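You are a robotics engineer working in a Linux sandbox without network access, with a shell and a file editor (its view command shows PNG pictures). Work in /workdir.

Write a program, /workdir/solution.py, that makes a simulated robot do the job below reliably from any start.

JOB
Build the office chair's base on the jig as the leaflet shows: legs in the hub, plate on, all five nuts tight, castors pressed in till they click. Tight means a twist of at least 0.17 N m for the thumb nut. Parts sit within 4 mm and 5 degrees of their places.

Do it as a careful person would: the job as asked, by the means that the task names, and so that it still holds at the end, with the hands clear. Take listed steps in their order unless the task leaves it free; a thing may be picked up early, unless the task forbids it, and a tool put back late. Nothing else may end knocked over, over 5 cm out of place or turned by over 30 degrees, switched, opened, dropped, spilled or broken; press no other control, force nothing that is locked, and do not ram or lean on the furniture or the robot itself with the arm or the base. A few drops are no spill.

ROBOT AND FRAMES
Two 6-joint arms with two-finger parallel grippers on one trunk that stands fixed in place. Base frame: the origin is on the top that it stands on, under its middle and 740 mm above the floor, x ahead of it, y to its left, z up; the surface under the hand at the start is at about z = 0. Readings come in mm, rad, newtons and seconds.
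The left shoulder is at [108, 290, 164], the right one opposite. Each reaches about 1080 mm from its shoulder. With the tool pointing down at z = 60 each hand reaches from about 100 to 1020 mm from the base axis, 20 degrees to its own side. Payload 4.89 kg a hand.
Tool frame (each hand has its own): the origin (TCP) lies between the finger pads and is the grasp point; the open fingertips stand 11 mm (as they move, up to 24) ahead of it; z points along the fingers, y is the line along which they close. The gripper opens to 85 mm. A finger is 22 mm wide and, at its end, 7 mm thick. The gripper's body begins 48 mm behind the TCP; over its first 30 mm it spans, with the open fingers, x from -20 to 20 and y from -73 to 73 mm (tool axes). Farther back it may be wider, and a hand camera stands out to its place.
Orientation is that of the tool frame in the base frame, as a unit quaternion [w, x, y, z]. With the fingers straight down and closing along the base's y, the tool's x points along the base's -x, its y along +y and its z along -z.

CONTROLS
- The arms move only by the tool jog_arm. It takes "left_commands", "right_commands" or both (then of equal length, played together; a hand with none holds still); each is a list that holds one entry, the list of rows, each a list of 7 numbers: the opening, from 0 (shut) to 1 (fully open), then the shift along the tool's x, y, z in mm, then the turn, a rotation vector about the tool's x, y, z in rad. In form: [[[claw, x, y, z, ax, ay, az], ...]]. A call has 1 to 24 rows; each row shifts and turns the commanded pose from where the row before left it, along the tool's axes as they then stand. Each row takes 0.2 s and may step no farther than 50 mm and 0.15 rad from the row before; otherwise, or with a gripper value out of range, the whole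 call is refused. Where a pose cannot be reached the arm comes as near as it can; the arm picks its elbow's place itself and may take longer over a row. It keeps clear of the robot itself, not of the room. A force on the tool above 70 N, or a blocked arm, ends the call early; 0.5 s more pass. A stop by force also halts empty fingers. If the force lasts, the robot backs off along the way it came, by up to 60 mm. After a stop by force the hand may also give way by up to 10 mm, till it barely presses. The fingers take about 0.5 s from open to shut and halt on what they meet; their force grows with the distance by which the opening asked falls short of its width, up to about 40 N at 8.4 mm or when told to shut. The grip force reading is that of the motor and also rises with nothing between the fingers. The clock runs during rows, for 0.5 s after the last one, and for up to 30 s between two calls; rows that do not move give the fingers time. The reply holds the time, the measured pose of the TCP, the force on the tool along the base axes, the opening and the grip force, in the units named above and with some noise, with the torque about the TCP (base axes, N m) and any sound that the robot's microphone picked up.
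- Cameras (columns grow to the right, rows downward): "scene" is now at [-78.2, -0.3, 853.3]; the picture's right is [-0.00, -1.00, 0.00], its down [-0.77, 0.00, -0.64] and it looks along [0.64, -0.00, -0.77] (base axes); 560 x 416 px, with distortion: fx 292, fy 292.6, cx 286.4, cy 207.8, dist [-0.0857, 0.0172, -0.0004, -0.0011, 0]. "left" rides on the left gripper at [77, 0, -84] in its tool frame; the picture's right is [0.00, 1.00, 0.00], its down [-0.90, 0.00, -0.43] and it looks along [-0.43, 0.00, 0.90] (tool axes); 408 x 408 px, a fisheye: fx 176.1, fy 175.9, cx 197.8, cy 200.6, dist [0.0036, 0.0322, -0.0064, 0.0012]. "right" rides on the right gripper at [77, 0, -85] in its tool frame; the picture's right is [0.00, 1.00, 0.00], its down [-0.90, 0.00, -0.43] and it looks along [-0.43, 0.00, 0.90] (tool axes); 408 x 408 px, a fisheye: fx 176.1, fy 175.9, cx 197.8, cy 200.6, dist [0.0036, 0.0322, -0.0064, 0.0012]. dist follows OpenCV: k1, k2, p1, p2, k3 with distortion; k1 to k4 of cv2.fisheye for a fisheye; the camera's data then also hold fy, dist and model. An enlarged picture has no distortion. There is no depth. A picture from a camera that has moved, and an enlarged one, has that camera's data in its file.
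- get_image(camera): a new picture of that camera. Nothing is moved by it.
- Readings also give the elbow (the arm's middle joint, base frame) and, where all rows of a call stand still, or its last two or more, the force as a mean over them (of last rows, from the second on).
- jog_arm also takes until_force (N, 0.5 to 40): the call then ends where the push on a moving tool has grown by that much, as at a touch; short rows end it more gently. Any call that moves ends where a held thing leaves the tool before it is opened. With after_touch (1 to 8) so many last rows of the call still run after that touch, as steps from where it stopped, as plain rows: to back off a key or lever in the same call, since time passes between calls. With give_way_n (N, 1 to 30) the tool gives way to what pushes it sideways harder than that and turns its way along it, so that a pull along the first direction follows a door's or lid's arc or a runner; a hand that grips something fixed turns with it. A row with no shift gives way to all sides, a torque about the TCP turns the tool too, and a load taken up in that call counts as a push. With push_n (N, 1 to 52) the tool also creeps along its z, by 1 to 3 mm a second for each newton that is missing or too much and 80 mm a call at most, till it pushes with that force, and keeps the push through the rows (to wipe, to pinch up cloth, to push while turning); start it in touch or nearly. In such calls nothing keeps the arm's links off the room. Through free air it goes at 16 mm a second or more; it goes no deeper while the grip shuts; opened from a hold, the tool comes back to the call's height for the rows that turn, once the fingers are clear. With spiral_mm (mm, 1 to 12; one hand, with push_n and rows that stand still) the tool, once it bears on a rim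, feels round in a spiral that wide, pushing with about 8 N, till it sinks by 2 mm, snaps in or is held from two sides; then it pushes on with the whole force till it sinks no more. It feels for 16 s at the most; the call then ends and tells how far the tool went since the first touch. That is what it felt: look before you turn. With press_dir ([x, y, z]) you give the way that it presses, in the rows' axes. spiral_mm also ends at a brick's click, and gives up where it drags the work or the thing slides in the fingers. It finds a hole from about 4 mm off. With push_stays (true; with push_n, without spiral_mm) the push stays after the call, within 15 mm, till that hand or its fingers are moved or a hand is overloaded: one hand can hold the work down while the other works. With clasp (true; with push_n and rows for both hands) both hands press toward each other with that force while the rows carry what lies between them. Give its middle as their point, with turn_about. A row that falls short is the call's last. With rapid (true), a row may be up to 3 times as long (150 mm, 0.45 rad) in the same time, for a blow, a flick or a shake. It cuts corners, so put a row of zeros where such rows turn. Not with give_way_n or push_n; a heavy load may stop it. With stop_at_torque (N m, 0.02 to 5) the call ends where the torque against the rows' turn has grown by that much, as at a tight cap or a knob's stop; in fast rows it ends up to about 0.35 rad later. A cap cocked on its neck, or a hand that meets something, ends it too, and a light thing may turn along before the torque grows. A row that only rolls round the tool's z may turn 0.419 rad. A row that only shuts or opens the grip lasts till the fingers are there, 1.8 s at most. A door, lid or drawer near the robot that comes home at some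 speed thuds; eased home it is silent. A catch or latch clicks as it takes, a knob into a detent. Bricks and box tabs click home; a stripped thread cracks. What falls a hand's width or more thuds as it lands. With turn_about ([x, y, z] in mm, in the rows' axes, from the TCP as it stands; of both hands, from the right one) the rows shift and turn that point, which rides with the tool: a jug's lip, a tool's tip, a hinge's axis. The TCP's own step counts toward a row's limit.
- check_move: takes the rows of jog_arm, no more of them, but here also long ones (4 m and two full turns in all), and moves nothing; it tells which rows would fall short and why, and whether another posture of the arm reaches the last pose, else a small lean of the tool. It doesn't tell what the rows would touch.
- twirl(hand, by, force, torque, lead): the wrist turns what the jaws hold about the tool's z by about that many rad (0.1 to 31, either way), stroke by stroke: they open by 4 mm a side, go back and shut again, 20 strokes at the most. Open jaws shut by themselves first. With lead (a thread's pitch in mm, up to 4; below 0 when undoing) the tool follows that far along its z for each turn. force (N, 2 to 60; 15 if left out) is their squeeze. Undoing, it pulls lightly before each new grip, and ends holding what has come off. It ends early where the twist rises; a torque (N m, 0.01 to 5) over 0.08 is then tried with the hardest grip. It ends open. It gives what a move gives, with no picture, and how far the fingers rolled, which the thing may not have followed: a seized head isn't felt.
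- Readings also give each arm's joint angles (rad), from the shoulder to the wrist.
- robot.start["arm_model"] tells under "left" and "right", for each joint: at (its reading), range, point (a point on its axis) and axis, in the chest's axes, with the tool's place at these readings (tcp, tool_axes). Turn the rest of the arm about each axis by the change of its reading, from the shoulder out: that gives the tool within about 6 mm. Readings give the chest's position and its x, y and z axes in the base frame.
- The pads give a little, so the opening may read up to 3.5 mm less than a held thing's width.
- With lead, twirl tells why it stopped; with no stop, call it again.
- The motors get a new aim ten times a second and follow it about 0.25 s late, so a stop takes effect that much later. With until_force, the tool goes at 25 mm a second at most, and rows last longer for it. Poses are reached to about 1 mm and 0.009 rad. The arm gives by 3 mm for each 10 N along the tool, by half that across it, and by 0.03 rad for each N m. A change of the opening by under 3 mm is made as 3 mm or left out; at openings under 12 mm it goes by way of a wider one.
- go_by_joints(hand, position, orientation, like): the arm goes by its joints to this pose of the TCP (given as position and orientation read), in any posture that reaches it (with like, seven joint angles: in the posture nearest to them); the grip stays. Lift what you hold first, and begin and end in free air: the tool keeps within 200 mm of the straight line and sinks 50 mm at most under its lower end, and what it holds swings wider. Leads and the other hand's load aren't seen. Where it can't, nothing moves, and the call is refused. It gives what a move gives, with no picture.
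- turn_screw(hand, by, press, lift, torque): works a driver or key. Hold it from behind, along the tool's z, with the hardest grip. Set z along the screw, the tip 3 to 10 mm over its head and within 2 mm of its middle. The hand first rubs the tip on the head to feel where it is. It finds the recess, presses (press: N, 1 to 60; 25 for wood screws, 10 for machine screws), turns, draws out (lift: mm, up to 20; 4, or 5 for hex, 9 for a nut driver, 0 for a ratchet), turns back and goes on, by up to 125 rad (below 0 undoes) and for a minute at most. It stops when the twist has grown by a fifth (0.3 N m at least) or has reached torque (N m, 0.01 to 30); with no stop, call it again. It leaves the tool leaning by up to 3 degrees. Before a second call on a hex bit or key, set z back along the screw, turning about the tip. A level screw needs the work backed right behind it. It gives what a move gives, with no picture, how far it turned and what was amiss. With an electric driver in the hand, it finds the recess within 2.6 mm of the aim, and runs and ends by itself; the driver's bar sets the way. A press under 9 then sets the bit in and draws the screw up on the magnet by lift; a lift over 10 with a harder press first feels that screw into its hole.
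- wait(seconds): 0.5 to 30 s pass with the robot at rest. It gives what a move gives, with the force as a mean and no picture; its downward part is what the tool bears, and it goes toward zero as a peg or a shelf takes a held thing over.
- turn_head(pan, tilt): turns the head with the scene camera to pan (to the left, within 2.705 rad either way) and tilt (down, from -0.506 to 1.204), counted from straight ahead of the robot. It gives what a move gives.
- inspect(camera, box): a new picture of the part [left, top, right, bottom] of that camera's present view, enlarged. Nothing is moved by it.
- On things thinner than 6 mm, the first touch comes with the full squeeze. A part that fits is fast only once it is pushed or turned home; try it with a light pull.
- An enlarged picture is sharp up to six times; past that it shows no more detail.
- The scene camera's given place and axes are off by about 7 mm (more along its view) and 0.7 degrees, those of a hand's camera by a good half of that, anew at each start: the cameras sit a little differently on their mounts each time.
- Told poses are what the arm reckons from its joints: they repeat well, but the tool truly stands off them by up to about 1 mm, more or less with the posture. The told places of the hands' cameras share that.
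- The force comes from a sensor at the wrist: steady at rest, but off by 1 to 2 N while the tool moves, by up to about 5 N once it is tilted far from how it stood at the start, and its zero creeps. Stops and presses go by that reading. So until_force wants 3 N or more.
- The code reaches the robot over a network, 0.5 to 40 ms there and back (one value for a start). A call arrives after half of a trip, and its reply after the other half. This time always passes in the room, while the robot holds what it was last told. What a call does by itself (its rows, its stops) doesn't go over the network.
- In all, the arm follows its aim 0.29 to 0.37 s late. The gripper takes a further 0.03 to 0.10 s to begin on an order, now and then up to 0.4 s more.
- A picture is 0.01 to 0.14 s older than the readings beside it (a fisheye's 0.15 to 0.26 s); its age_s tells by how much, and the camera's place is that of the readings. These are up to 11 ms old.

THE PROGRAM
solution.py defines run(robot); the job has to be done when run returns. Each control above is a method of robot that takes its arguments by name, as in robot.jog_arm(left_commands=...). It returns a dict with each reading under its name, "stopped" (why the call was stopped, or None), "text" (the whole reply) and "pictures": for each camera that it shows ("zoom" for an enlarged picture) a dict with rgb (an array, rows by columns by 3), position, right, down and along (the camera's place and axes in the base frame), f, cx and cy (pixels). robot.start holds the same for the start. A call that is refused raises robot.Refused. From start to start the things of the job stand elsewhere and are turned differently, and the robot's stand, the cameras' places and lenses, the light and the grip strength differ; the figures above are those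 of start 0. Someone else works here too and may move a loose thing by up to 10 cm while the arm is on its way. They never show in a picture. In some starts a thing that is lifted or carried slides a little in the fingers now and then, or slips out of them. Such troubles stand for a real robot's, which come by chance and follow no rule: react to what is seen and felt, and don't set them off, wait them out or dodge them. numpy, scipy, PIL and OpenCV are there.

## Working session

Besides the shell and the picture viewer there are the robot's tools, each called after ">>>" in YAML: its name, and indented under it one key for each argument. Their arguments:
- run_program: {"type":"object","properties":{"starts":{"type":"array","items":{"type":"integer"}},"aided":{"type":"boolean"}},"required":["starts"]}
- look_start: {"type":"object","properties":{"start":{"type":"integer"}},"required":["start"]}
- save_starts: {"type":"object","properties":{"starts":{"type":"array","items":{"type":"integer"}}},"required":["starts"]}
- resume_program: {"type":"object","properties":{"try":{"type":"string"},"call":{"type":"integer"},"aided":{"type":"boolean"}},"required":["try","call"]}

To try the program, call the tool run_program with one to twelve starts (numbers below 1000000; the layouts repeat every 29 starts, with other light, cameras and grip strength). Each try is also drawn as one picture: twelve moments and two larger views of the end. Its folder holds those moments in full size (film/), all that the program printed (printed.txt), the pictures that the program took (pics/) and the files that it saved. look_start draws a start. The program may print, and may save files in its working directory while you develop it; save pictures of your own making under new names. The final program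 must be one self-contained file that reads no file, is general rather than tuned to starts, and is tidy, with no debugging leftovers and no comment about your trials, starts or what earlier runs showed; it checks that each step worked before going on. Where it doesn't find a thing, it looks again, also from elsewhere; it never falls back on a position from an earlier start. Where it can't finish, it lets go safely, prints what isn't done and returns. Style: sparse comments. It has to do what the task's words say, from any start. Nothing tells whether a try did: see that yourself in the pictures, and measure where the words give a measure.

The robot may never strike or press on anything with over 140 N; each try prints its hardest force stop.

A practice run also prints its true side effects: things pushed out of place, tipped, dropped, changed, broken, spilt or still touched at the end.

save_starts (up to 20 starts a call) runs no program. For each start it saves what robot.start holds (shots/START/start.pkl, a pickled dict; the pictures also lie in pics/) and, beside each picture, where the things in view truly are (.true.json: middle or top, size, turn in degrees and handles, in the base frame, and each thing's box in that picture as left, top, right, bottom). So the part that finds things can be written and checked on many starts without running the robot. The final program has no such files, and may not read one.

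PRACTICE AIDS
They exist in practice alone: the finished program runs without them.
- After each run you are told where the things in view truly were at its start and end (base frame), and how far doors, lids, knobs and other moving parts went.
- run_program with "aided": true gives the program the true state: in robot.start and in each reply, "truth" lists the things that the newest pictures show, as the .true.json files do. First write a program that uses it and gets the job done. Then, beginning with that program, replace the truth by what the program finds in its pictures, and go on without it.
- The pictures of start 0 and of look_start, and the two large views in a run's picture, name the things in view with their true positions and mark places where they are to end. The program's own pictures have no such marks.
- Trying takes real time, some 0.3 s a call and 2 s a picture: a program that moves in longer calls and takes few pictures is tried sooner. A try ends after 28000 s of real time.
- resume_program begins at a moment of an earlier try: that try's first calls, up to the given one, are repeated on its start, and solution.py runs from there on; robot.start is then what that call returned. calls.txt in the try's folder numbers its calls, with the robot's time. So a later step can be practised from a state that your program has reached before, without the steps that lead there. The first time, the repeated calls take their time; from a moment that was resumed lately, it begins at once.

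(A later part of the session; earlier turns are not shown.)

>>> run_program:
  starts: [203,204,205,206,207,208,209,210,211,212,213,214]
  aided: false

```text
start 203: the program ran to its end; ended at 2097 s after 669 calls; force stops 0; side effects: none; picture: runs/059_start203/film.png
truly, at the start (base frame, mm): base leg middle [790.0, -306.0, 17.0], turned 90.0 degrees; base leg middle [710.0, -306.0, 17.0], turned 90.0 degrees; base leg middle [630.0, -306.0, 17.0], turned 90.0 degrees; base leg middle [550.0, -306.0, 17.0], turned 90.0 degrees; base leg middle [470.0, -306.0, 17.0], turned 90.0 degrees; clamp plate middle [833.0, 612.0, 9.0], turned 4.0 degrees; twin-wheel castor middle [876.0, 476.0, 24.0], turned -68.0 degrees; thumb nut middle [632.0, 356.0, 11.0], turned -167.0 degrees; twin-wheel castor middle [308.0, 387.0, 24.0], turned -107.0 degrees; thumb nut middle [466.0, 577.0, 11.0], turned -141.0 degrees; twin-wheel castor middle [802.0, 313.0, 24.0], turned 127.0 degrees; thumb nut middle [502.0, 526.0, 11.0], turned -102.0 degrees; twin-wheel castor middle [681.0, 544.0, 24.0], turned -8.0 degrees; thumb nut middle [691.0, 346.0, 11.0], turned 41.0 degrees; twin-wheel castor middle [557.0, 368.0, 24.0], turned -153.0 degrees; thumb nut middle [446.0, 341.0, 11.0], turned -142.0 degrees
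truly, at the end (base frame, mm): base leg middle [541.0, 4.0, 51.0], turned -144.0 degrees; base leg middle [540.0, 185.0, 51.0], turned 144.0 degrees; base leg middle [713.0, -51.0, 51.0], turned -72.0 degrees; base leg middle [711.0, 242.0, 51.0], turned 73.0 degrees; base leg middle [819.0, 94.0, 51.0], turned -1.0 degrees; clamp plate middle [665.0, 94.0, 70.0], turned -54.0 degrees; twin-wheel castor middle [746.0, 355.0, 102.0], turned 73.0 degrees; thumb nut middle [711.0, 62.0, 75.0], turned -113.0 degrees; twin-wheel castor middle [444.0, 253.0, 102.0], turned 144.0 degrees; thumb nut middle [711.0, 129.0, 75.0], turned 141.0 degrees; twin-wheel castor middle [749.0, -164.0, 102.0], turned -72.0 degrees; thumb nut middle [647.0, 149.0, 75.0], turned 54.0 degrees; twin-wheel castor middle [937.0, 92.0, 102.0], turned 0.0 degrees; thumb nut middle [647.0, 41.0, 75.0], turned 154.0 degrees; twin-wheel castor middle [445.0, -65.0, 102.0], turned -144.0 degrees; thumb nut middle [608.0, 95.0, 75.0], turned -161.0 degrees
The base is built.

start 204: the program ran to its end; ended at 2285 s after 755 calls; force stops 0; side effects: none; picture: runs/059_start204/film.png
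truly, at the start (base frame, mm): base leg middle [740.0, -456.0, 17.0], turned 90.0 degrees; base leg middle [660.0, -456.0, 17.0], turned 90.0 degrees; base leg middle [580.0, -456.0, 17.0], turned 90.0 degrees; base leg middle [500.0, -456.0, 17.0], turned 90.0 degrees; base leg middle [420.0, -456.0, 17.0], turned 90.0 degrees; clamp plate middle [784.0, 434.0, 9.0], turned 79.0 degrees; twin-wheel castor middle [807.0, 288.0, 24.0], turned -36.0 degrees; thumb nut middle [577.0, 382.0, 11.0], turned 62.0 degrees; twin-wheel castor middle [590.0, 219.0, 24.0], turned -27.0 degrees; thumb nut middle [376.0, 455.0, 11.0], turned 68.0 degrees; twin-wheel castor middle [790.0, 124.0, 24.0], turned 171.0 degrees; thumb nut middle [557.0, 243.0, 11.0], turned 21.0 degrees; twin-wheel castor middle [413.0, 159.0, 24.0], turned -135.0 degrees; thumb nut middle [515.0, 224.0, 11.0], turned 42.0 degrees; twin-wheel castor middle [466.0, 342.0, 24.0], turned -129.0 degrees; thumb nut middle [612.0, 473.0, 11.0], turned -64.0 degrees
truly, at the end (base frame, mm): base leg middle [664.0, -201.0, 51.0], turned -71.0 degrees; base leg middle [491.0, -146.0, 51.0], turned -144.0 degrees; base leg middle [769.0, -55.0, 51.0], turned 0.0 degrees; base leg middle [491.0, 36.0, 51.0], turned 144.0 degrees; base leg middle [663.0, 91.0, 51.0], turned 72.0 degrees; clamp plate middle [615.0, -55.0, 71.0], turned 18.0 degrees; twin-wheel castor middle [395.0, 105.0, 102.0], turned 144.0 degrees; thumb nut middle [661.0, -89.0, 76.0], turned 76.0 degrees; twin-wheel castor middle [396.0, -216.0, 102.0], turned -144.0 degrees; thumb nut middle [661.0, -22.0, 76.0], turned -52.0 degrees; twin-wheel castor middle [887.0, -56.0, 102.0], turned 0.0 degrees; thumb nut middle [597.0, -109.0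, 76.0], turned 126.0 degrees; twin-wheel castor middle [700.0, 203.0, 102.0], turned 71.0 degrees; thumb nut middle [558.0, -55.0, 76.0], turned -42.0 degrees; twin-wheel castor middle [702.0, -313.0, 102.0], turned -72.0 degrees; thumb nut middle [597.0, -1.0, 76.0], turned 62.0 degrees
castor 2: the left arm was stopped: stopped in row 16 (left hand): the held thing left the tool; the commanded pose is now the measured one
The base is built.

start 205: the program ran to its end; ended at 2126 s after 643 calls; force stops 0; side effects: none; picture: runs/059_start205/film.png
truly, at the start (base frame, mm): base leg middle [740.0, -356.0, 17.0], turned 90.0 degrees; base leg middle [660.0, -356.0, 17.0], turned 90.0 degrees; base leg middle [580.0, -356.0, 17.0], turned 90.0 degrees; base leg middle [500.0, -356.0, 17.0], turned 90.0 degrees; base leg middle [420.0, -356.0, 17.0], turned 90.0 degrees; clamp plate middle [752.0, 520.0, 9.0], turned -90.0 degrees; twin-wheel castor middle [829.0, 226.0, 24.0], turned 91.0 degrees; thumb nut middle [358.0, 335.0, 11.0], turned 17.0 degrees; twin-wheel castor middle [455.0, 252.0, 24.0], turned -99.0 degrees; thumb nut middle [604.0, 460.0, 11.0], turned -121.0 degrees; twin-wheel castor middle [589.0, 282.0, 24.0], turned -135.0 degrees; thumb nut middle [591.0, 538.0, 11.0], turned 74.0 degrees; twin-wheel castor middle [591.0, 634.0, 24.0], turned 2.0 degrees; thumb nut middle [365.0, 260.0, 11.0], turned -81.0 degrees; twin-wheel castor middle [461.0, 495.0, 24.0], turned -125.0 degrees; thumb nut middle [417.0, 313.0, 11.0], turned -89.0 degrees
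truly, at the end (base frame, mm): base leg middle [663.0, -102.0, 51.0], turned -72.0 degrees; base leg middle [490.0, 135.0, 51.0], turned 144.0 degrees; base leg middle [769.0, 44.0, 51.0], turned 0.0 degrees; base leg middle [663.0, 192.0, 51.0], turned 72.0 degrees; base leg middle [489.0, -45.0, 51.0], turned -145.0 degrees; clamp plate middle [614.0, 45.0, 71.0], turned -126.0 degrees; twin-wheel castor middle [393.0, -113.0, 102.0], turned -144.0 degrees; thumb nut middle [661.0, 78.0, 76.0], turned 54.0 degrees; twin-wheel castor middle [394.0, 203.0, 102.0], turned 144.0 degrees; thumb nut middle [661.0, 11.0, 76.0], turned -119.0 degrees; twin-wheel castor middle [700.0, -214.0, 102.0], turned -72.0 degrees; thumb nut middle [597.0, 99.0, 76.0], turned 53.0 degrees; twin-wheel castor middle [887.0, 44.0, 102.0], turned 0.0 degrees; thumb nut middle [597.0, -9.0, 75.0], turned -145.0 degrees; twin-wheel castor middle [699.0, 304.0, 102.0], turned 72.0 degrees; thumb nut middle [558.0, 45.0, 76.0], turned -84.0 degrees
The base is built.

start 206: the program ran to its end; ended at 2195 s after 625 calls; force stops 0; side effects: none; picture: runs/059_start206/film.png
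truly, at the start (base frame, mm): base leg middle [790.0, -356.0, 17.0], turned 90.0 degrees; base leg middle [710.0, -356.0, 17.0], turned 90.0 degrees; base leg middle [630.0, -356.0, 17.0], turned 90.0 degrees; base leg middle [550.0, -356.0, 17.0], turned 90.0 degrees; base leg middle [470.0, -356.0, 17.0], turned 90.0 degrees; clamp plate middle [795.0, 551.0, 9.0], turned 67.0 degrees; twin-wheel castor middle [558.0, 283.0, 24.0], turned 108.0 degrees; thumb nut middle [353.0, 467.0, 11.0], turned -148.0 degrees; twin-wheel castor middle [472.0, 461.0, 24.0], turned 115.0 degrees; thumb nut middle [361.0, 327.0, 11.0], turned -77.0 degrees; twin-wheel castor middle [676.0, 319.0, 24.0], turned 0.0 degrees; thumb nut middle [600.0, 631.0, 11.0], turned -106.0 degrees; twin-wheel castor middle [591.0, 520.0, 24.0], turned -86.0 degrees; twin-wheel castor middle [558.0, 420.0, 24.0], turned -133.0 degrees; thumb nut middle [440.0, 572.0, 11.0], turned -11.0 degrees; leaflet middle [293.0, 44.0, 133.0], turned 106.0 degrees
truly, at the end (base frame, mm): base leg middle [540.0, 135.0, 51.0], turned 144.0 degrees; base leg middle [711.0, -102.0, 51.0], turned -73.0 degrees; base leg middle [541.0, -47.0, 51.0], turned -144.0 degrees; base leg middle [713.0, 192.0, 51.0], turned 72.0 degrees; base leg middle [819.0, 45.0, 51.0], turned 0.0 degrees; clamp plate middle [664.0, 46.0, 71.0], turned 18.0 degrees; twin-wheel castor middle [749.0, 304.0, 102.0], turned 72.0 degrees; thumb nut middle [608.0, 45.0, 76.0], turned -75.0 degrees; twin-wheel castor middle [937.0, 46.0, 102.0], turned -1.0 degrees; thumb nut middle [711.0, 78.0, 76.0], turned -20.0 degrees; twin-wheel castor middle [445.0, 204.0, 102.0], turned 143.0 degrees; thumb nut middle [711.0, 11.0, 76.0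], turned 61.0 degrees; twin-wheel castor middle [446.0, -117.0, 102.0], turned -144.0 degrees; thumb nut middle [647.0, -9.0, 76.0], turned 145.0 degrees; twin-wheel castor middle [746.0, -215.0, 102.0], turned -72.0 degrees; thumb nut middle [647.0, 99.0, 76.0], turned -168.0 degrees
thumb nut 2: the fingers did not close well on the thumb nut
The base is built.

start 207: the program ran to its end; ended at 2082 s after 663 calls; force stops 0; side effects: none; picture: runs/059_start207/film.png
truly, at the start (base frame, mm): base leg middle [840.0, -406.0, 17.0], turned 90.0 degrees; base leg middle [760.0, -406.0, 17.0], turned 90.0 degrees; base leg middle [680.0, -406.0, 17.0], turned 90.0 degrees; base leg middle [600.0, -406.0, 17.0], turned 90.0 degrees; base leg middle [520.0, -406.0, 17.0], turned 90.0 degrees; clamp plate middle [898.0, 506.0, 9.0], turned 75.0 degrees; twin-wheel castor middle [924.0, 172.0, 24.0], turned 83.0 degrees; thumb nut middle [677.0, 390.0, 11.0], turned 164.0 degrees; twin-wheel castor middle [742.0, 469.0, 24.0], turned 103.0 degrees; thumb nut middle [569.0, 274.0, 11.0], turned 95.0 degrees; twin-wheel castor middle [815.0, 290.0, 24.0], turned 48.0 degrees; thumb nut middle [512.0, 185.0, 11.0], turned -160.0 degrees; twin-wheel castor middle [350.0, 299.0, 24.0], turned -127.0 degrees; thumb nut middle [961.0, 274.0, 11.0], turned -106.0 degrees; twin-wheel castor middle [463.0, 457.0, 24.0], turned 4.0 degrees; thumb nut middle [616.0, 209.0, 11.0], turned -125.0 degrees
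truly, at the end (base frame, mm): base leg middle [591.0, -97.0, 51.0], turned -143.0 degrees; base leg middle [590.0, 85.0, 51.0], turned 144.0 degrees; base leg middle [763.0, -151.0, 51.0], turned -72.0 degrees; base leg middle [869.0, -6.0, 51.0], turned -1.0 degrees; base leg middle [764.0, 141.0, 51.0], turned 72.0 degrees; clamp plate middle [714.0, -5.0, 71.0], turned 18.0 degrees; twin-wheel castor middle [495.0, 155.0, 102.0], turned 144.0 degrees; thumb nut middle [658.0, -5.0, 76.0], turned -1.0 degrees; twin-wheel castor middle [987.0, -7.0, 102.0], turned 0.0 degrees; thumb nut middle [761.0, 28.0, 76.0], turned -139.0 degrees; twin-wheel castor middle [801.0, 253.0, 102.0], turned 72.0 degrees; thumb nut middle [761.0, -39.0, 76.0], turned 72.0 degrees; twin-wheel castor middle [496.0, -167.0, 102.0], turned -143.0 degrees; thumb nut middle [697.0, 49.0, 76.0], turned 110.0 degrees; twin-wheel castor middle [800.0, -263.0, 102.0], turned -71.0 degrees; thumb nut middle [697.0, -59.0, 76.0], turned 156.0 degrees
The base is built.

start 208: the program ran to its end; ended at 2046 s after 624 calls; force stops 0; side effects: none; picture: runs/059_start208/film.png
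truly, at the start (base frame, mm): base leg middle [790.0, -456.0, 17.0], turned 90.0 degrees; base leg middle [710.0, -456.0, 17.0], turned 90.0 degrees; base leg middle [630.0, -456.0, 17.0], turned 90.0 degrees; base leg middle [550.0, -456.0, 17.0], turned 90.0 degrees; base leg middle [470.0, -456.0, 17.0], turned 90.0 degrees; clamp plate middle [840.0, 441.0, 9.0], turned 81.0 degrees; twin-wheel castor middle [885.0, 120.0, 24.0], turned 106.0 degrees; thumb nut middle [878.0, 227.0, 11.0], turned 12.0 degrees; twin-wheel castor middle [668.0, 227.0, 24.0], turned 96.0 degrees; thumb nut middle [478.0, 373.0, 11.0], turned -9.0 degrees; twin-wheel castor middle [333.0, 333.0, 24.0], turned 157.0 degrees; thumb nut middle [434.0, 129.0, 11.0], turned -89.0 degrees; twin-wheel castor middle [385.0, 212.0, 24.0], turned 129.0 degrees; thumb nut middle [519.0, 222.0, 11.0], turned 151.0 degrees; twin-wheel castor middle [682.0, 527.0, 24.0], turned -90.0 degrees; thumb nut middle [545.0, 347.0, 11.0], turned -129.0 degrees
truly, at the end (base frame, mm): base leg middle [713.0, -201.0, 51.0], turned -72.0 degrees; base leg middle [540.0, -145.0, 51.0], turned -144.0 degrees; base leg middle [819.0, -55.0, 51.0], turned 0.0 degrees; base leg middle [540.0, 37.0, 51.0], turned 144.0 degrees; base leg middle [713.0, 91.0, 51.0], turned 72.0 degrees; clamp plate middle [665.0, -55.0, 71.0], turned 18.0 degrees; twin-wheel castor middle [444.0, 106.0, 102.0], turned 144.0 degrees; thumb nut middle [608.0, -55.0, 76.0], turned -172.0 degrees; twin-wheel castor middle [749.0, 204.0, 102.0], turned 72.0 degrees; thumb nut middle [711.0, -22.0, 76.0], turned -99.0 degrees; twin-wheel castor middle [937.0, -56.0, 102.0], turned 0.0 degrees; thumb nut middle [647.0, -1.0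, 76.0], turned -106.0 degrees; twin-wheel castor middle [750.0, -314.0, 102.0], turned -72.0 degrees; thumb nut middle [711.0, -89.0, 76.0], turned -19.0 degrees; twin-wheel castor middle [444.0, -214.0, 102.0], turned -144.0 degrees; thumb nut middle [647.0, -109.0, 75.0], turned -158.0 degrees
The base is built.

start 209: the program ran to its end; ended at 2137 s after 696 calls; force stops 0; side effects: none; picture: runs/059_start209/film.png
truly, at the start (base frame, mm): base leg middle [890.0, -406.0, 17.0], turned 90.0 degrees; base leg middle [810.0, -406.0, 17.0], turned 90.0 degrees; base leg middle [730.0, -406.0, 17.0], turned 90.0 degrees; base leg middle [650.0, -406.0, 17.0], turned 90.0 degrees; base leg middle [570.0, -406.0, 17.0], turned 90.0 degrees; clamp plate middle [929.0, 547.0, 9.0], turned 165.0 degrees; twin-wheel castor middle [999.0, 286.0, 24.0], turned -80.0 degrees; thumb nut middle [762.0, 535.0, 11.0], turned -161.0 degrees; twin-wheel castor middle [888.0, 246.0, 24.0], turned 56.0 degrees; thumb nut middle [711.0, 502.0, 11.0], turned 157.0 degrees; twin-wheel castor middle [570.0, 213.0, 24.0], turned 167.0 degrees; thumb nut middle [428.0, 279.0, 11.0], turned 47.0 degrees; twin-wheel castor middle [685.0, 423.0, 24.0], turned 11.0 degrees; thumb nut middle [559.0, 391.0, 11.0], turned 119.0 degrees; twin-wheel castor middle [456.0, 396.0, 24.0], turned 136.0 degrees; thumb nut middle [716.0, 259.0, 11.0], turned 147.0 degrees
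truly, at the end (base frame, mm): base leg middle [640.0, -96.0, 51.0], turned -144.0 degrees; base leg middle [641.0, 86.0, 51.0], turned 144.0 degrees; base leg middle [813.0, -152.0, 51.0], turned -72.0 degrees; base leg middle [919.0, -6.0, 51.0], turned -1.0 degrees; base leg middle [812.0, 141.0, 51.0], turned 72.0 degrees; clamp plate middle [765.0, -5.0, 71.0], turned -126.0 degrees; twin-wheel castor middle [546.0, 156.0, 102.0], turned 144.0 degrees; thumb nut middle [747.0, 49.0, 76.0], turned 57.0 degrees; twin-wheel castor middle [849.0, -264.0, 102.0], turned -72.0 degrees; thumb nut middle [708.0, -5.0, 76.0], turned 58.0 degrees; twin-wheel castor middle [848.0, 254.0, 102.0], turned 72.0 degrees; thumb nut middle [747.0, -59.0, 76.0], turned -112.0 degrees; twin-wheel castor middle [544.0, -165.0, 102.0], turned -144.0 degrees; thumb nut middle [811.0, -39.0, 76.0], turned -163.0 degrees; twin-wheel castor middle [1037.0, -7.0, 102.0], turned 0.0 degrees; thumb nut middle [811.0, 28.0, 76.0], turned -96.0 degrees
The base is built.

start 210: the program ran to its end; ended at 2142 s after 676 calls; force stops 0; side effects: none; picture: runs/059_start210/film.png
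truly, at the start (base frame, mm): base leg middle [890.0, -406.0, 17.0], turned 90.0 degrees; base leg middle [810.0, -406.0, 17.0], turned 90.0 degrees; base leg middle [730.0, -406.0, 17.0], turned 90.0 degrees; base leg middle [650.0, -406.0, 17.0], turned 90.0 degrees; base leg middle [570.0, -406.0, 17.0], turned 90.0 degrees; clamp plate middle [950.0, 518.0, 9.0], turned 160.0 degrees; twin-wheel castor middle [933.0, 181.0, 24.0], turned 60.0 degrees; thumb nut middle [616.0, 438.0, 11.0], turned 172.0 degrees; twin-wheel castor middle [953.0, 283.0, 24.0], turned -155.0 degrees; thumb nut middle [438.0, 293.0, 11.0], turned -120.0 degrees; twin-wheel castor middle [641.0, 209.0, 24.0], turned -164.0 degrees; thumb nut middle [979.0, 379.0, 11.0], turned 106.0 degrees; twin-wheel castor middle [710.0, 463.0, 24.0], turned -148.0 degrees; thumb nut middle [494.0, 471.0, 11.0], turned 153.0 degrees; twin-wheel castor middle [724.0, 583.0, 24.0], turned 126.0 degrees; thumb nut middle [715.0, 258.0, 11.0], turned 135.0 degrees
truly, at the end (base frame, mm): base leg middle [920.0, -6.0, 51.0], turned 0.0 degrees; base leg middle [640.0, 85.0, 51.0], turned 144.0 degrees; base leg middle [641.0, -96.0, 51.0], turned -144.0 degrees; base leg middle [813.0, -151.0, 51.0], turned -72.0 degrees; base leg middle [813.0, 142.0, 51.0], turned 72.0 degrees; clamp plate middle [765.0, -5.0, 71.0], turned 90.0 degrees; twin-wheel castor middle [545.0, 155.0, 102.0], turned 144.0 degrees; thumb nut middle [708.0, -5.0, 76.0], turned -167.0 degrees; twin-wheel castor middle [545.0, -165.0, 102.0], turned -144.0 degrees; thumb nut middle [811.0, -39.0, 76.0], turned 68.0 degrees; twin-wheel castor middle [1038.0, -6.0, 102.0], turned 0.0 degrees; thumb nut middle [747.0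, -59.0, 76.0], turned 119.0 degrees; twin-wheel castor middle [850.0, 254.0, 102.0], turned 72.0 degrees; thumb nut middle [747.0, 49.0, 76.0], turned -15.0 degrees; twin-wheel castor middle [850.0, -264.0, 102.0], turned -72.0 degrees; thumb nut middle [811.0, 29.0, 76.0], turned 158.0 degrees
The base is built.

start 211: the program ran to its end; ended at 1997 s after 643 calls; force stops 0; side effects: none; picture: runs/059_start211/film.png
truly, at the start (base frame, mm): base leg middle [790.0, -456.0, 17.0], turned 90.0 degrees; base leg middle [710.0, -456.0, 17.0], turned 90.0 degrees; base leg middle [630.0, -456.0, 17.0], turned 90.0 degrees; base leg middle [550.0, -456.0, 17.0], turned 90.0 degrees; base leg middle [470.0, -456.0, 17.0], turned 90.0 degrees; clamp plate middle [831.0, 428.0, 9.0], turned -127.0 degrees; twin-wheel castor middle [885.0, 95.0, 24.0], turned 51.0 degrees; thumb nut middle [688.0, 226.0, 11.0], turned -108.0 degrees; twin-wheel castor middle [902.0, 237.0, 24.0], turned -154.0 degrees; thumb nut middle [420.0, 381.0, 11.0], turned 127.0 degrees; twin-wheel castor middle [528.0, 400.0, 24.0], turned -177.0 degrees; thumb nut middle [433.0, 74.0, 11.0], turned -136.0 degrees; twin-wheel castor middle [580.0, 527.0, 24.0], turned 8.0 degrees; thumb nut middle [554.0, 150.0, 11.0], turned 103.0 degrees; twin-wheel castor middle [469.0, 150.0, 24.0], turned -99.0 degrees; thumb nut middle [604.0, 440.0, 11.0], turned 80.0 degrees
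truly, at the end (base frame, mm): base leg middle [713.0, -203.0, 51.0], turned -72.0 degrees; base leg middle [712.0, 91.0, 51.0], turned 72.0 degrees; base leg middle [819.0, -57.0, 51.0], turned -1.0 degrees; base leg middle [540.0, 35.0, 51.0], turned 144.0 degrees; base leg middle [541.0, -146.0, 51.0], turned -144.0 degrees; clamp plate middle [665.0, -54.0, 71.0], turned 162.0 degrees; twin-wheel castor middle [446.0, -216.0, 102.0], turned -144.0 degrees; thumb nut middle [711.0, -89.0, 76.0], turned 47.0 degrees; twin-wheel castor middle [748.0, 204.0, 102.0], turned 72.0 degrees; thumb nut middle [647.0, -1.0, 76.0], turned -155.0 degrees; twin-wheel castor middle [937.0, -58.0, 102.0], turned 0.0 degrees; thumb nut middle [711.0, -22.0, 76.0], turned 37.0 degrees; twin-wheel castor middle [750.0, -315.0, 102.0], turned -72.0 degrees; thumb nut middle [647.0, -109.0, 76.0], turned 20.0 degrees; twin-wheel castor middle [445.0, 105.0, 102.0], turned 144.0 degrees; thumb nut middle [608.0, -55.0, 76.0], turned 147.0 degrees
The base is built.

start 212: the program ran to its end; ended at 2058 s after 645 calls; force stops 0; side effects: none; picture: runs/059_start212/film.png
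truly, at the start (base frame, mm): base leg middle [840.0, -356.0, 17.0], turned 90.0 degrees; base leg middle [760.0, -356.0, 17.0], turned 90.0 degrees; base leg middle [680.0, -356.0, 17.0], turned 90.0 degrees; base leg middle [600.0, -356.0, 17.0], turned 90.0 degrees; base leg middle [520.0, -356.0, 17.0], turned 90.0 degrees; clamp plate middle [805.0, 553.0, 9.0], turned -43.0 degrees; twin-wheel castor middle [776.0, 327.0, 24.0], turned 118.0 degrees; thumb nut middle [477.0, 268.0, 11.0], turned -68.0 degrees; twin-wheel castor middle [533.0, 436.0, 24.0], turned 54.0 degrees; thumb nut middle [631.0, 498.0, 11.0], turned 28.0 degrees; twin-wheel castor middle [850.0, 317.0, 24.0], turned 123.0 degrees; thumb nut middle [649.0, 566.0, 11.0], turned 26.0 degrees; twin-wheel castor middle [409.0, 523.0, 24.0], turned -141.0 degrees; thumb nut middle [437.0, 335.0, 11.0], turned -139.0 degrees; twin-wheel castor middle [628.0, 285.0, 24.0], turned 52.0 degrees; thumb nut middle [717.0, 327.0, 11.0], turned -147.0 degrees
truly, at the end (base frame, mm): base leg middle [762.0, -102.0, 51.0], turned -72.0 degrees; base leg middle [591.0, 136.0, 51.0], turned 144.0 degrees; base leg middle [590.0, -45.0, 51.0], turned -144.0 degrees; base leg middle [869.0, 44.0, 51.0], turned 0.0 degrees; base leg middle [762.0, 192.0, 51.0], turned 72.0 degrees; clamp plate middle [715.0, 46.0, 71.0], turned 18.0 degrees; twin-wheel castor middle [798.0, -214.0, 102.0], turned -72.0 degrees; thumb nut middle [697.0, -9.0, 76.0], turned 155.0 degrees; twin-wheel castor middle [496.0, 206.0, 102.0], turned 144.0 degrees; thumb nut middle [761.0, 11.0, 76.0], turned 47.0 degrees; twin-wheel castor middle [798.0, 304.0, 102.0], turned 72.0 degrees; thumb nut middle [697.0, 99.0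, 76.0], turned 161.0 degrees; twin-wheel castor middle [987.0, 43.0, 102.0], turned 0.0 degrees; thumb nut middle [658.0, 45.0, 76.0], turned -44.0 degrees; twin-wheel castor middle [494.0, -114.0, 102.0], turned -144.0 degrees; thumb nut middle [761.0, 79.0, 76.0], turned -38.0 degrees
The base is built.

start 213: the program ran to its end; ended at 2279 s after 752 calls; force stops 0; side effects: none; picture: runs/059_start213/film.png
truly, at the start (base frame, mm): base leg middle [790.0, -356.0, 17.0], turned 90.0 degrees; base leg middle [710.0, -356.0, 17.0], turned 90.0 degrees; base leg middle [630.0, -356.0, 17.0], turned 90.0 degrees; base leg middle [550.0, -356.0, 17.0], turned 90.0 degrees; base leg middle [470.0, -356.0, 17.0], turned 90.0 degrees; clamp plate middle [826.0, 599.0, 9.0], turned 143.0 degrees; twin-wheel castor middle [863.0, 446.0, 24.0], turned -90.0 degrees; thumb nut middle [463.0, 518.0, 11.0], turned -89.0 degrees; twin-wheel castor middle [565.0, 220.0, 27.0], turned -91.0 degrees; thumb nut middle [560.0, 594.0, 11.0], turned 162.0 degrees; twin-wheel castor middle [789.0, 224.0, 27.0], turned -157.0 degrees; thumb nut middle [580.0, 498.0, 11.0], turned 171.0 degrees; twin-wheel castor middle [565.0, 433.0, 24.0], turned -78.0 degrees; thumb nut middle [467.0, 449.0, 11.0], turned 103.0 degrees; twin-wheel castor middle [472.0, 311.0, 24.0], turned -147.0 degrees; thumb nut middle [774.0, 454.0, 11.0], turned -70.0 degrees
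truly, at the end (base frame, mm): base leg middle [713.0, 192.0, 51.0], turned 72.0 degrees; base leg middle [820.0, 44.0, 51.0], turned -1.0 degrees; base leg middle [541.0, -46.0, 51.0], turned -143.0 degrees; base leg middle [541.0, 136.0, 51.0], turned 144.0 degrees; base leg middle [713.0, -101.0, 51.0], turned -72.0 degrees; clamp plate middle [666.0, 45.0, 70.0], turned 90.0 degrees; twin-wheel castor middle [446.0, -117.0, 102.0], turned -144.0 degrees; thumb nut middle [711.0, 79.0, 75.0], turned 57.0 degrees; twin-wheel castor middle [938.0, 43.0, 102.0], turned 0.0 degrees; thumb nut middle [608.0, 45.0, 75.0], turned 16.0 degrees; twin-wheel castor middle [749.0, 304.0, 102.0], turned 72.0 degrees; thumb nut middle [711.0, 12.0, 75.0], turned 142.0 degrees; twin-wheel castor middle [445.0, 205.0, 102.0], turned 144.0 degrees; thumb nut middle [647.0, -9.0, 75.0], turned -23.0 degrees; twin-wheel castor middle [750.0, -214.0, 102.0], turned -72.0 degrees; thumb nut middle [647.0, 99.0, 75.0], turned -22.0 degrees
clamp plate: the fingers did not close well on the clamp plate
thumb nut 3: the left arm was stopped: stopped in row 11 (left hand): the held thing left the tool; the commanded pose is now the measured one
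castor 2: the left hand has lost its load
castor 5: the castor has slid too far in the fingers
The base is built.

start 214: the program ran to its end; ended at 2122 s after 664 calls; force stops 0; side effects: none; picture: runs/059_start214/film.png
truly, at the start (base frame, mm): base leg middle [790.0, -356.0, 17.0], turned 90.0 degrees; base leg middle [710.0, -356.0, 17.0], turned 90.0 degrees; base leg middle [630.0, -356.0, 17.0], turned 90.0 degrees; base leg middle [550.0, -356.0, 17.0], turned 90.0 degrees; base leg middle [470.0, -356.0, 17.0], turned 90.0 degrees; clamp plate middle [817.0, 573.0, 9.0], turned -168.0 degrees; twin-wheel castor middle [583.0, 315.0, 24.0], turned 30.0 degrees; thumb nut middle [380.0, 547.0, 11.0], turned -165.0 degrees; twin-wheel castor middle [658.0, 468.0, 24.0], turned -171.0 degrees; thumb nut middle [536.0, 467.0, 11.0], turned -109.0 degrees; twin-wheel castor middle [886.0, 317.0, 24.0], turned 83.0 degrees; thumb nut middle [521.0, 547.0, 11.0], turned 151.0 degrees; twin-wheel castor middle [475.0, 254.0, 24.0], turned -158.0 degrees; thumb nut middle [676.0, 319.0, 11.0], turned -122.0 degrees; twin-wheel castor middle [475.0, 361.0, 41.0], turned 132.0 degrees; thumb nut middle [648.0, 554.0, 11.0], turned -52.0 degrees
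truly, at the end (base frame, mm): base leg middle [540.0, -45.0, 51.0], turned -144.0 degrees; base leg middle [714.0, 191.0, 51.0], turned 71.0 degrees; base leg middle [541.0, 136.0, 51.0], turned 144.0 degrees; base leg middle [714.0, -101.0, 51.0], turned -72.0 degrees; base leg middle [819.0, 45.0, 51.0], turned 0.0 degrees; clamp plate middle [665.0, 45.0, 71.0], turned -126.0 degrees; twin-wheel castor middle [445.0, -114.0, 102.0], turned -144.0 degrees; thumb nut middle [647.0, -9.0, 76.0], turned -22.0 degrees; twin-wheel castor middle [752.0, 303.0, 102.0], turned 72.0 degrees; thumb nut middle [711.0, 11.0, 76.0], turned -69.0 degrees; twin-wheel castor middle [445.0, 205.0, 102.0], turned 144.0 degrees; thumb nut middle [608.0, 45.0, 76.0], turned -79.0 degrees; twin-wheel castor middle [751.0, -213.0, 102.0], turned -72.0 degrees; thumb nut middle [711.0, 79.0, 76.0], turned 127.0 degrees; twin-wheel castor middle [937.0, 45.0, 102.0], turned 0.0 degrees; thumb nut middle [647.0, 99.0, 76.0], turned -124.0 degrees
The base is built.
```

```bash
cd /workdir; cmp solution.py dev/final_v12.py && echo same; ls runs | tail -14; ls runs/059_start213; for s in 203 204 205 206 207 208 209 210 211 212 213 214; do echo "== $s"; cat runs/059_start$s/printed.txt; done
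```

```text
same
058_start78
058_start83
059_start203
059_start204
059_start205
059_start206
059_start207
059_start208
059_start209
059_start210
059_start211
059_start212
059_start213
059_start214
calls.txt
film
film.png
pics
printed.txt
solution.py
== 203
The base is built.
== 204
castor 2: the left arm was stopped: stopped in row 16 (left hand): the held thing left the tool; the commanded pose is now the measured one
The base is built.
== 205
The base is built.
== 206
thumb nut 2: the fingers did not close well on the thumb nut
The base is built.
== 207
The base is built.
== 208
The base is built.
== 209
The base is built.
== 210
The base is built.
== 211
The base is built.
== 212
The base is built.
== 213
clamp plate: the fingers did not close well on the clamp plate
thumb nut 3: the left arm was stopped: stopped in row 11 (left hand): the held thing left the tool; the commanded pose is now the measured one
castor 2: the left hand has lost its load
castor 5: the castor has slid too far in the fingers
The base is built.
== 214
The base is built.
```

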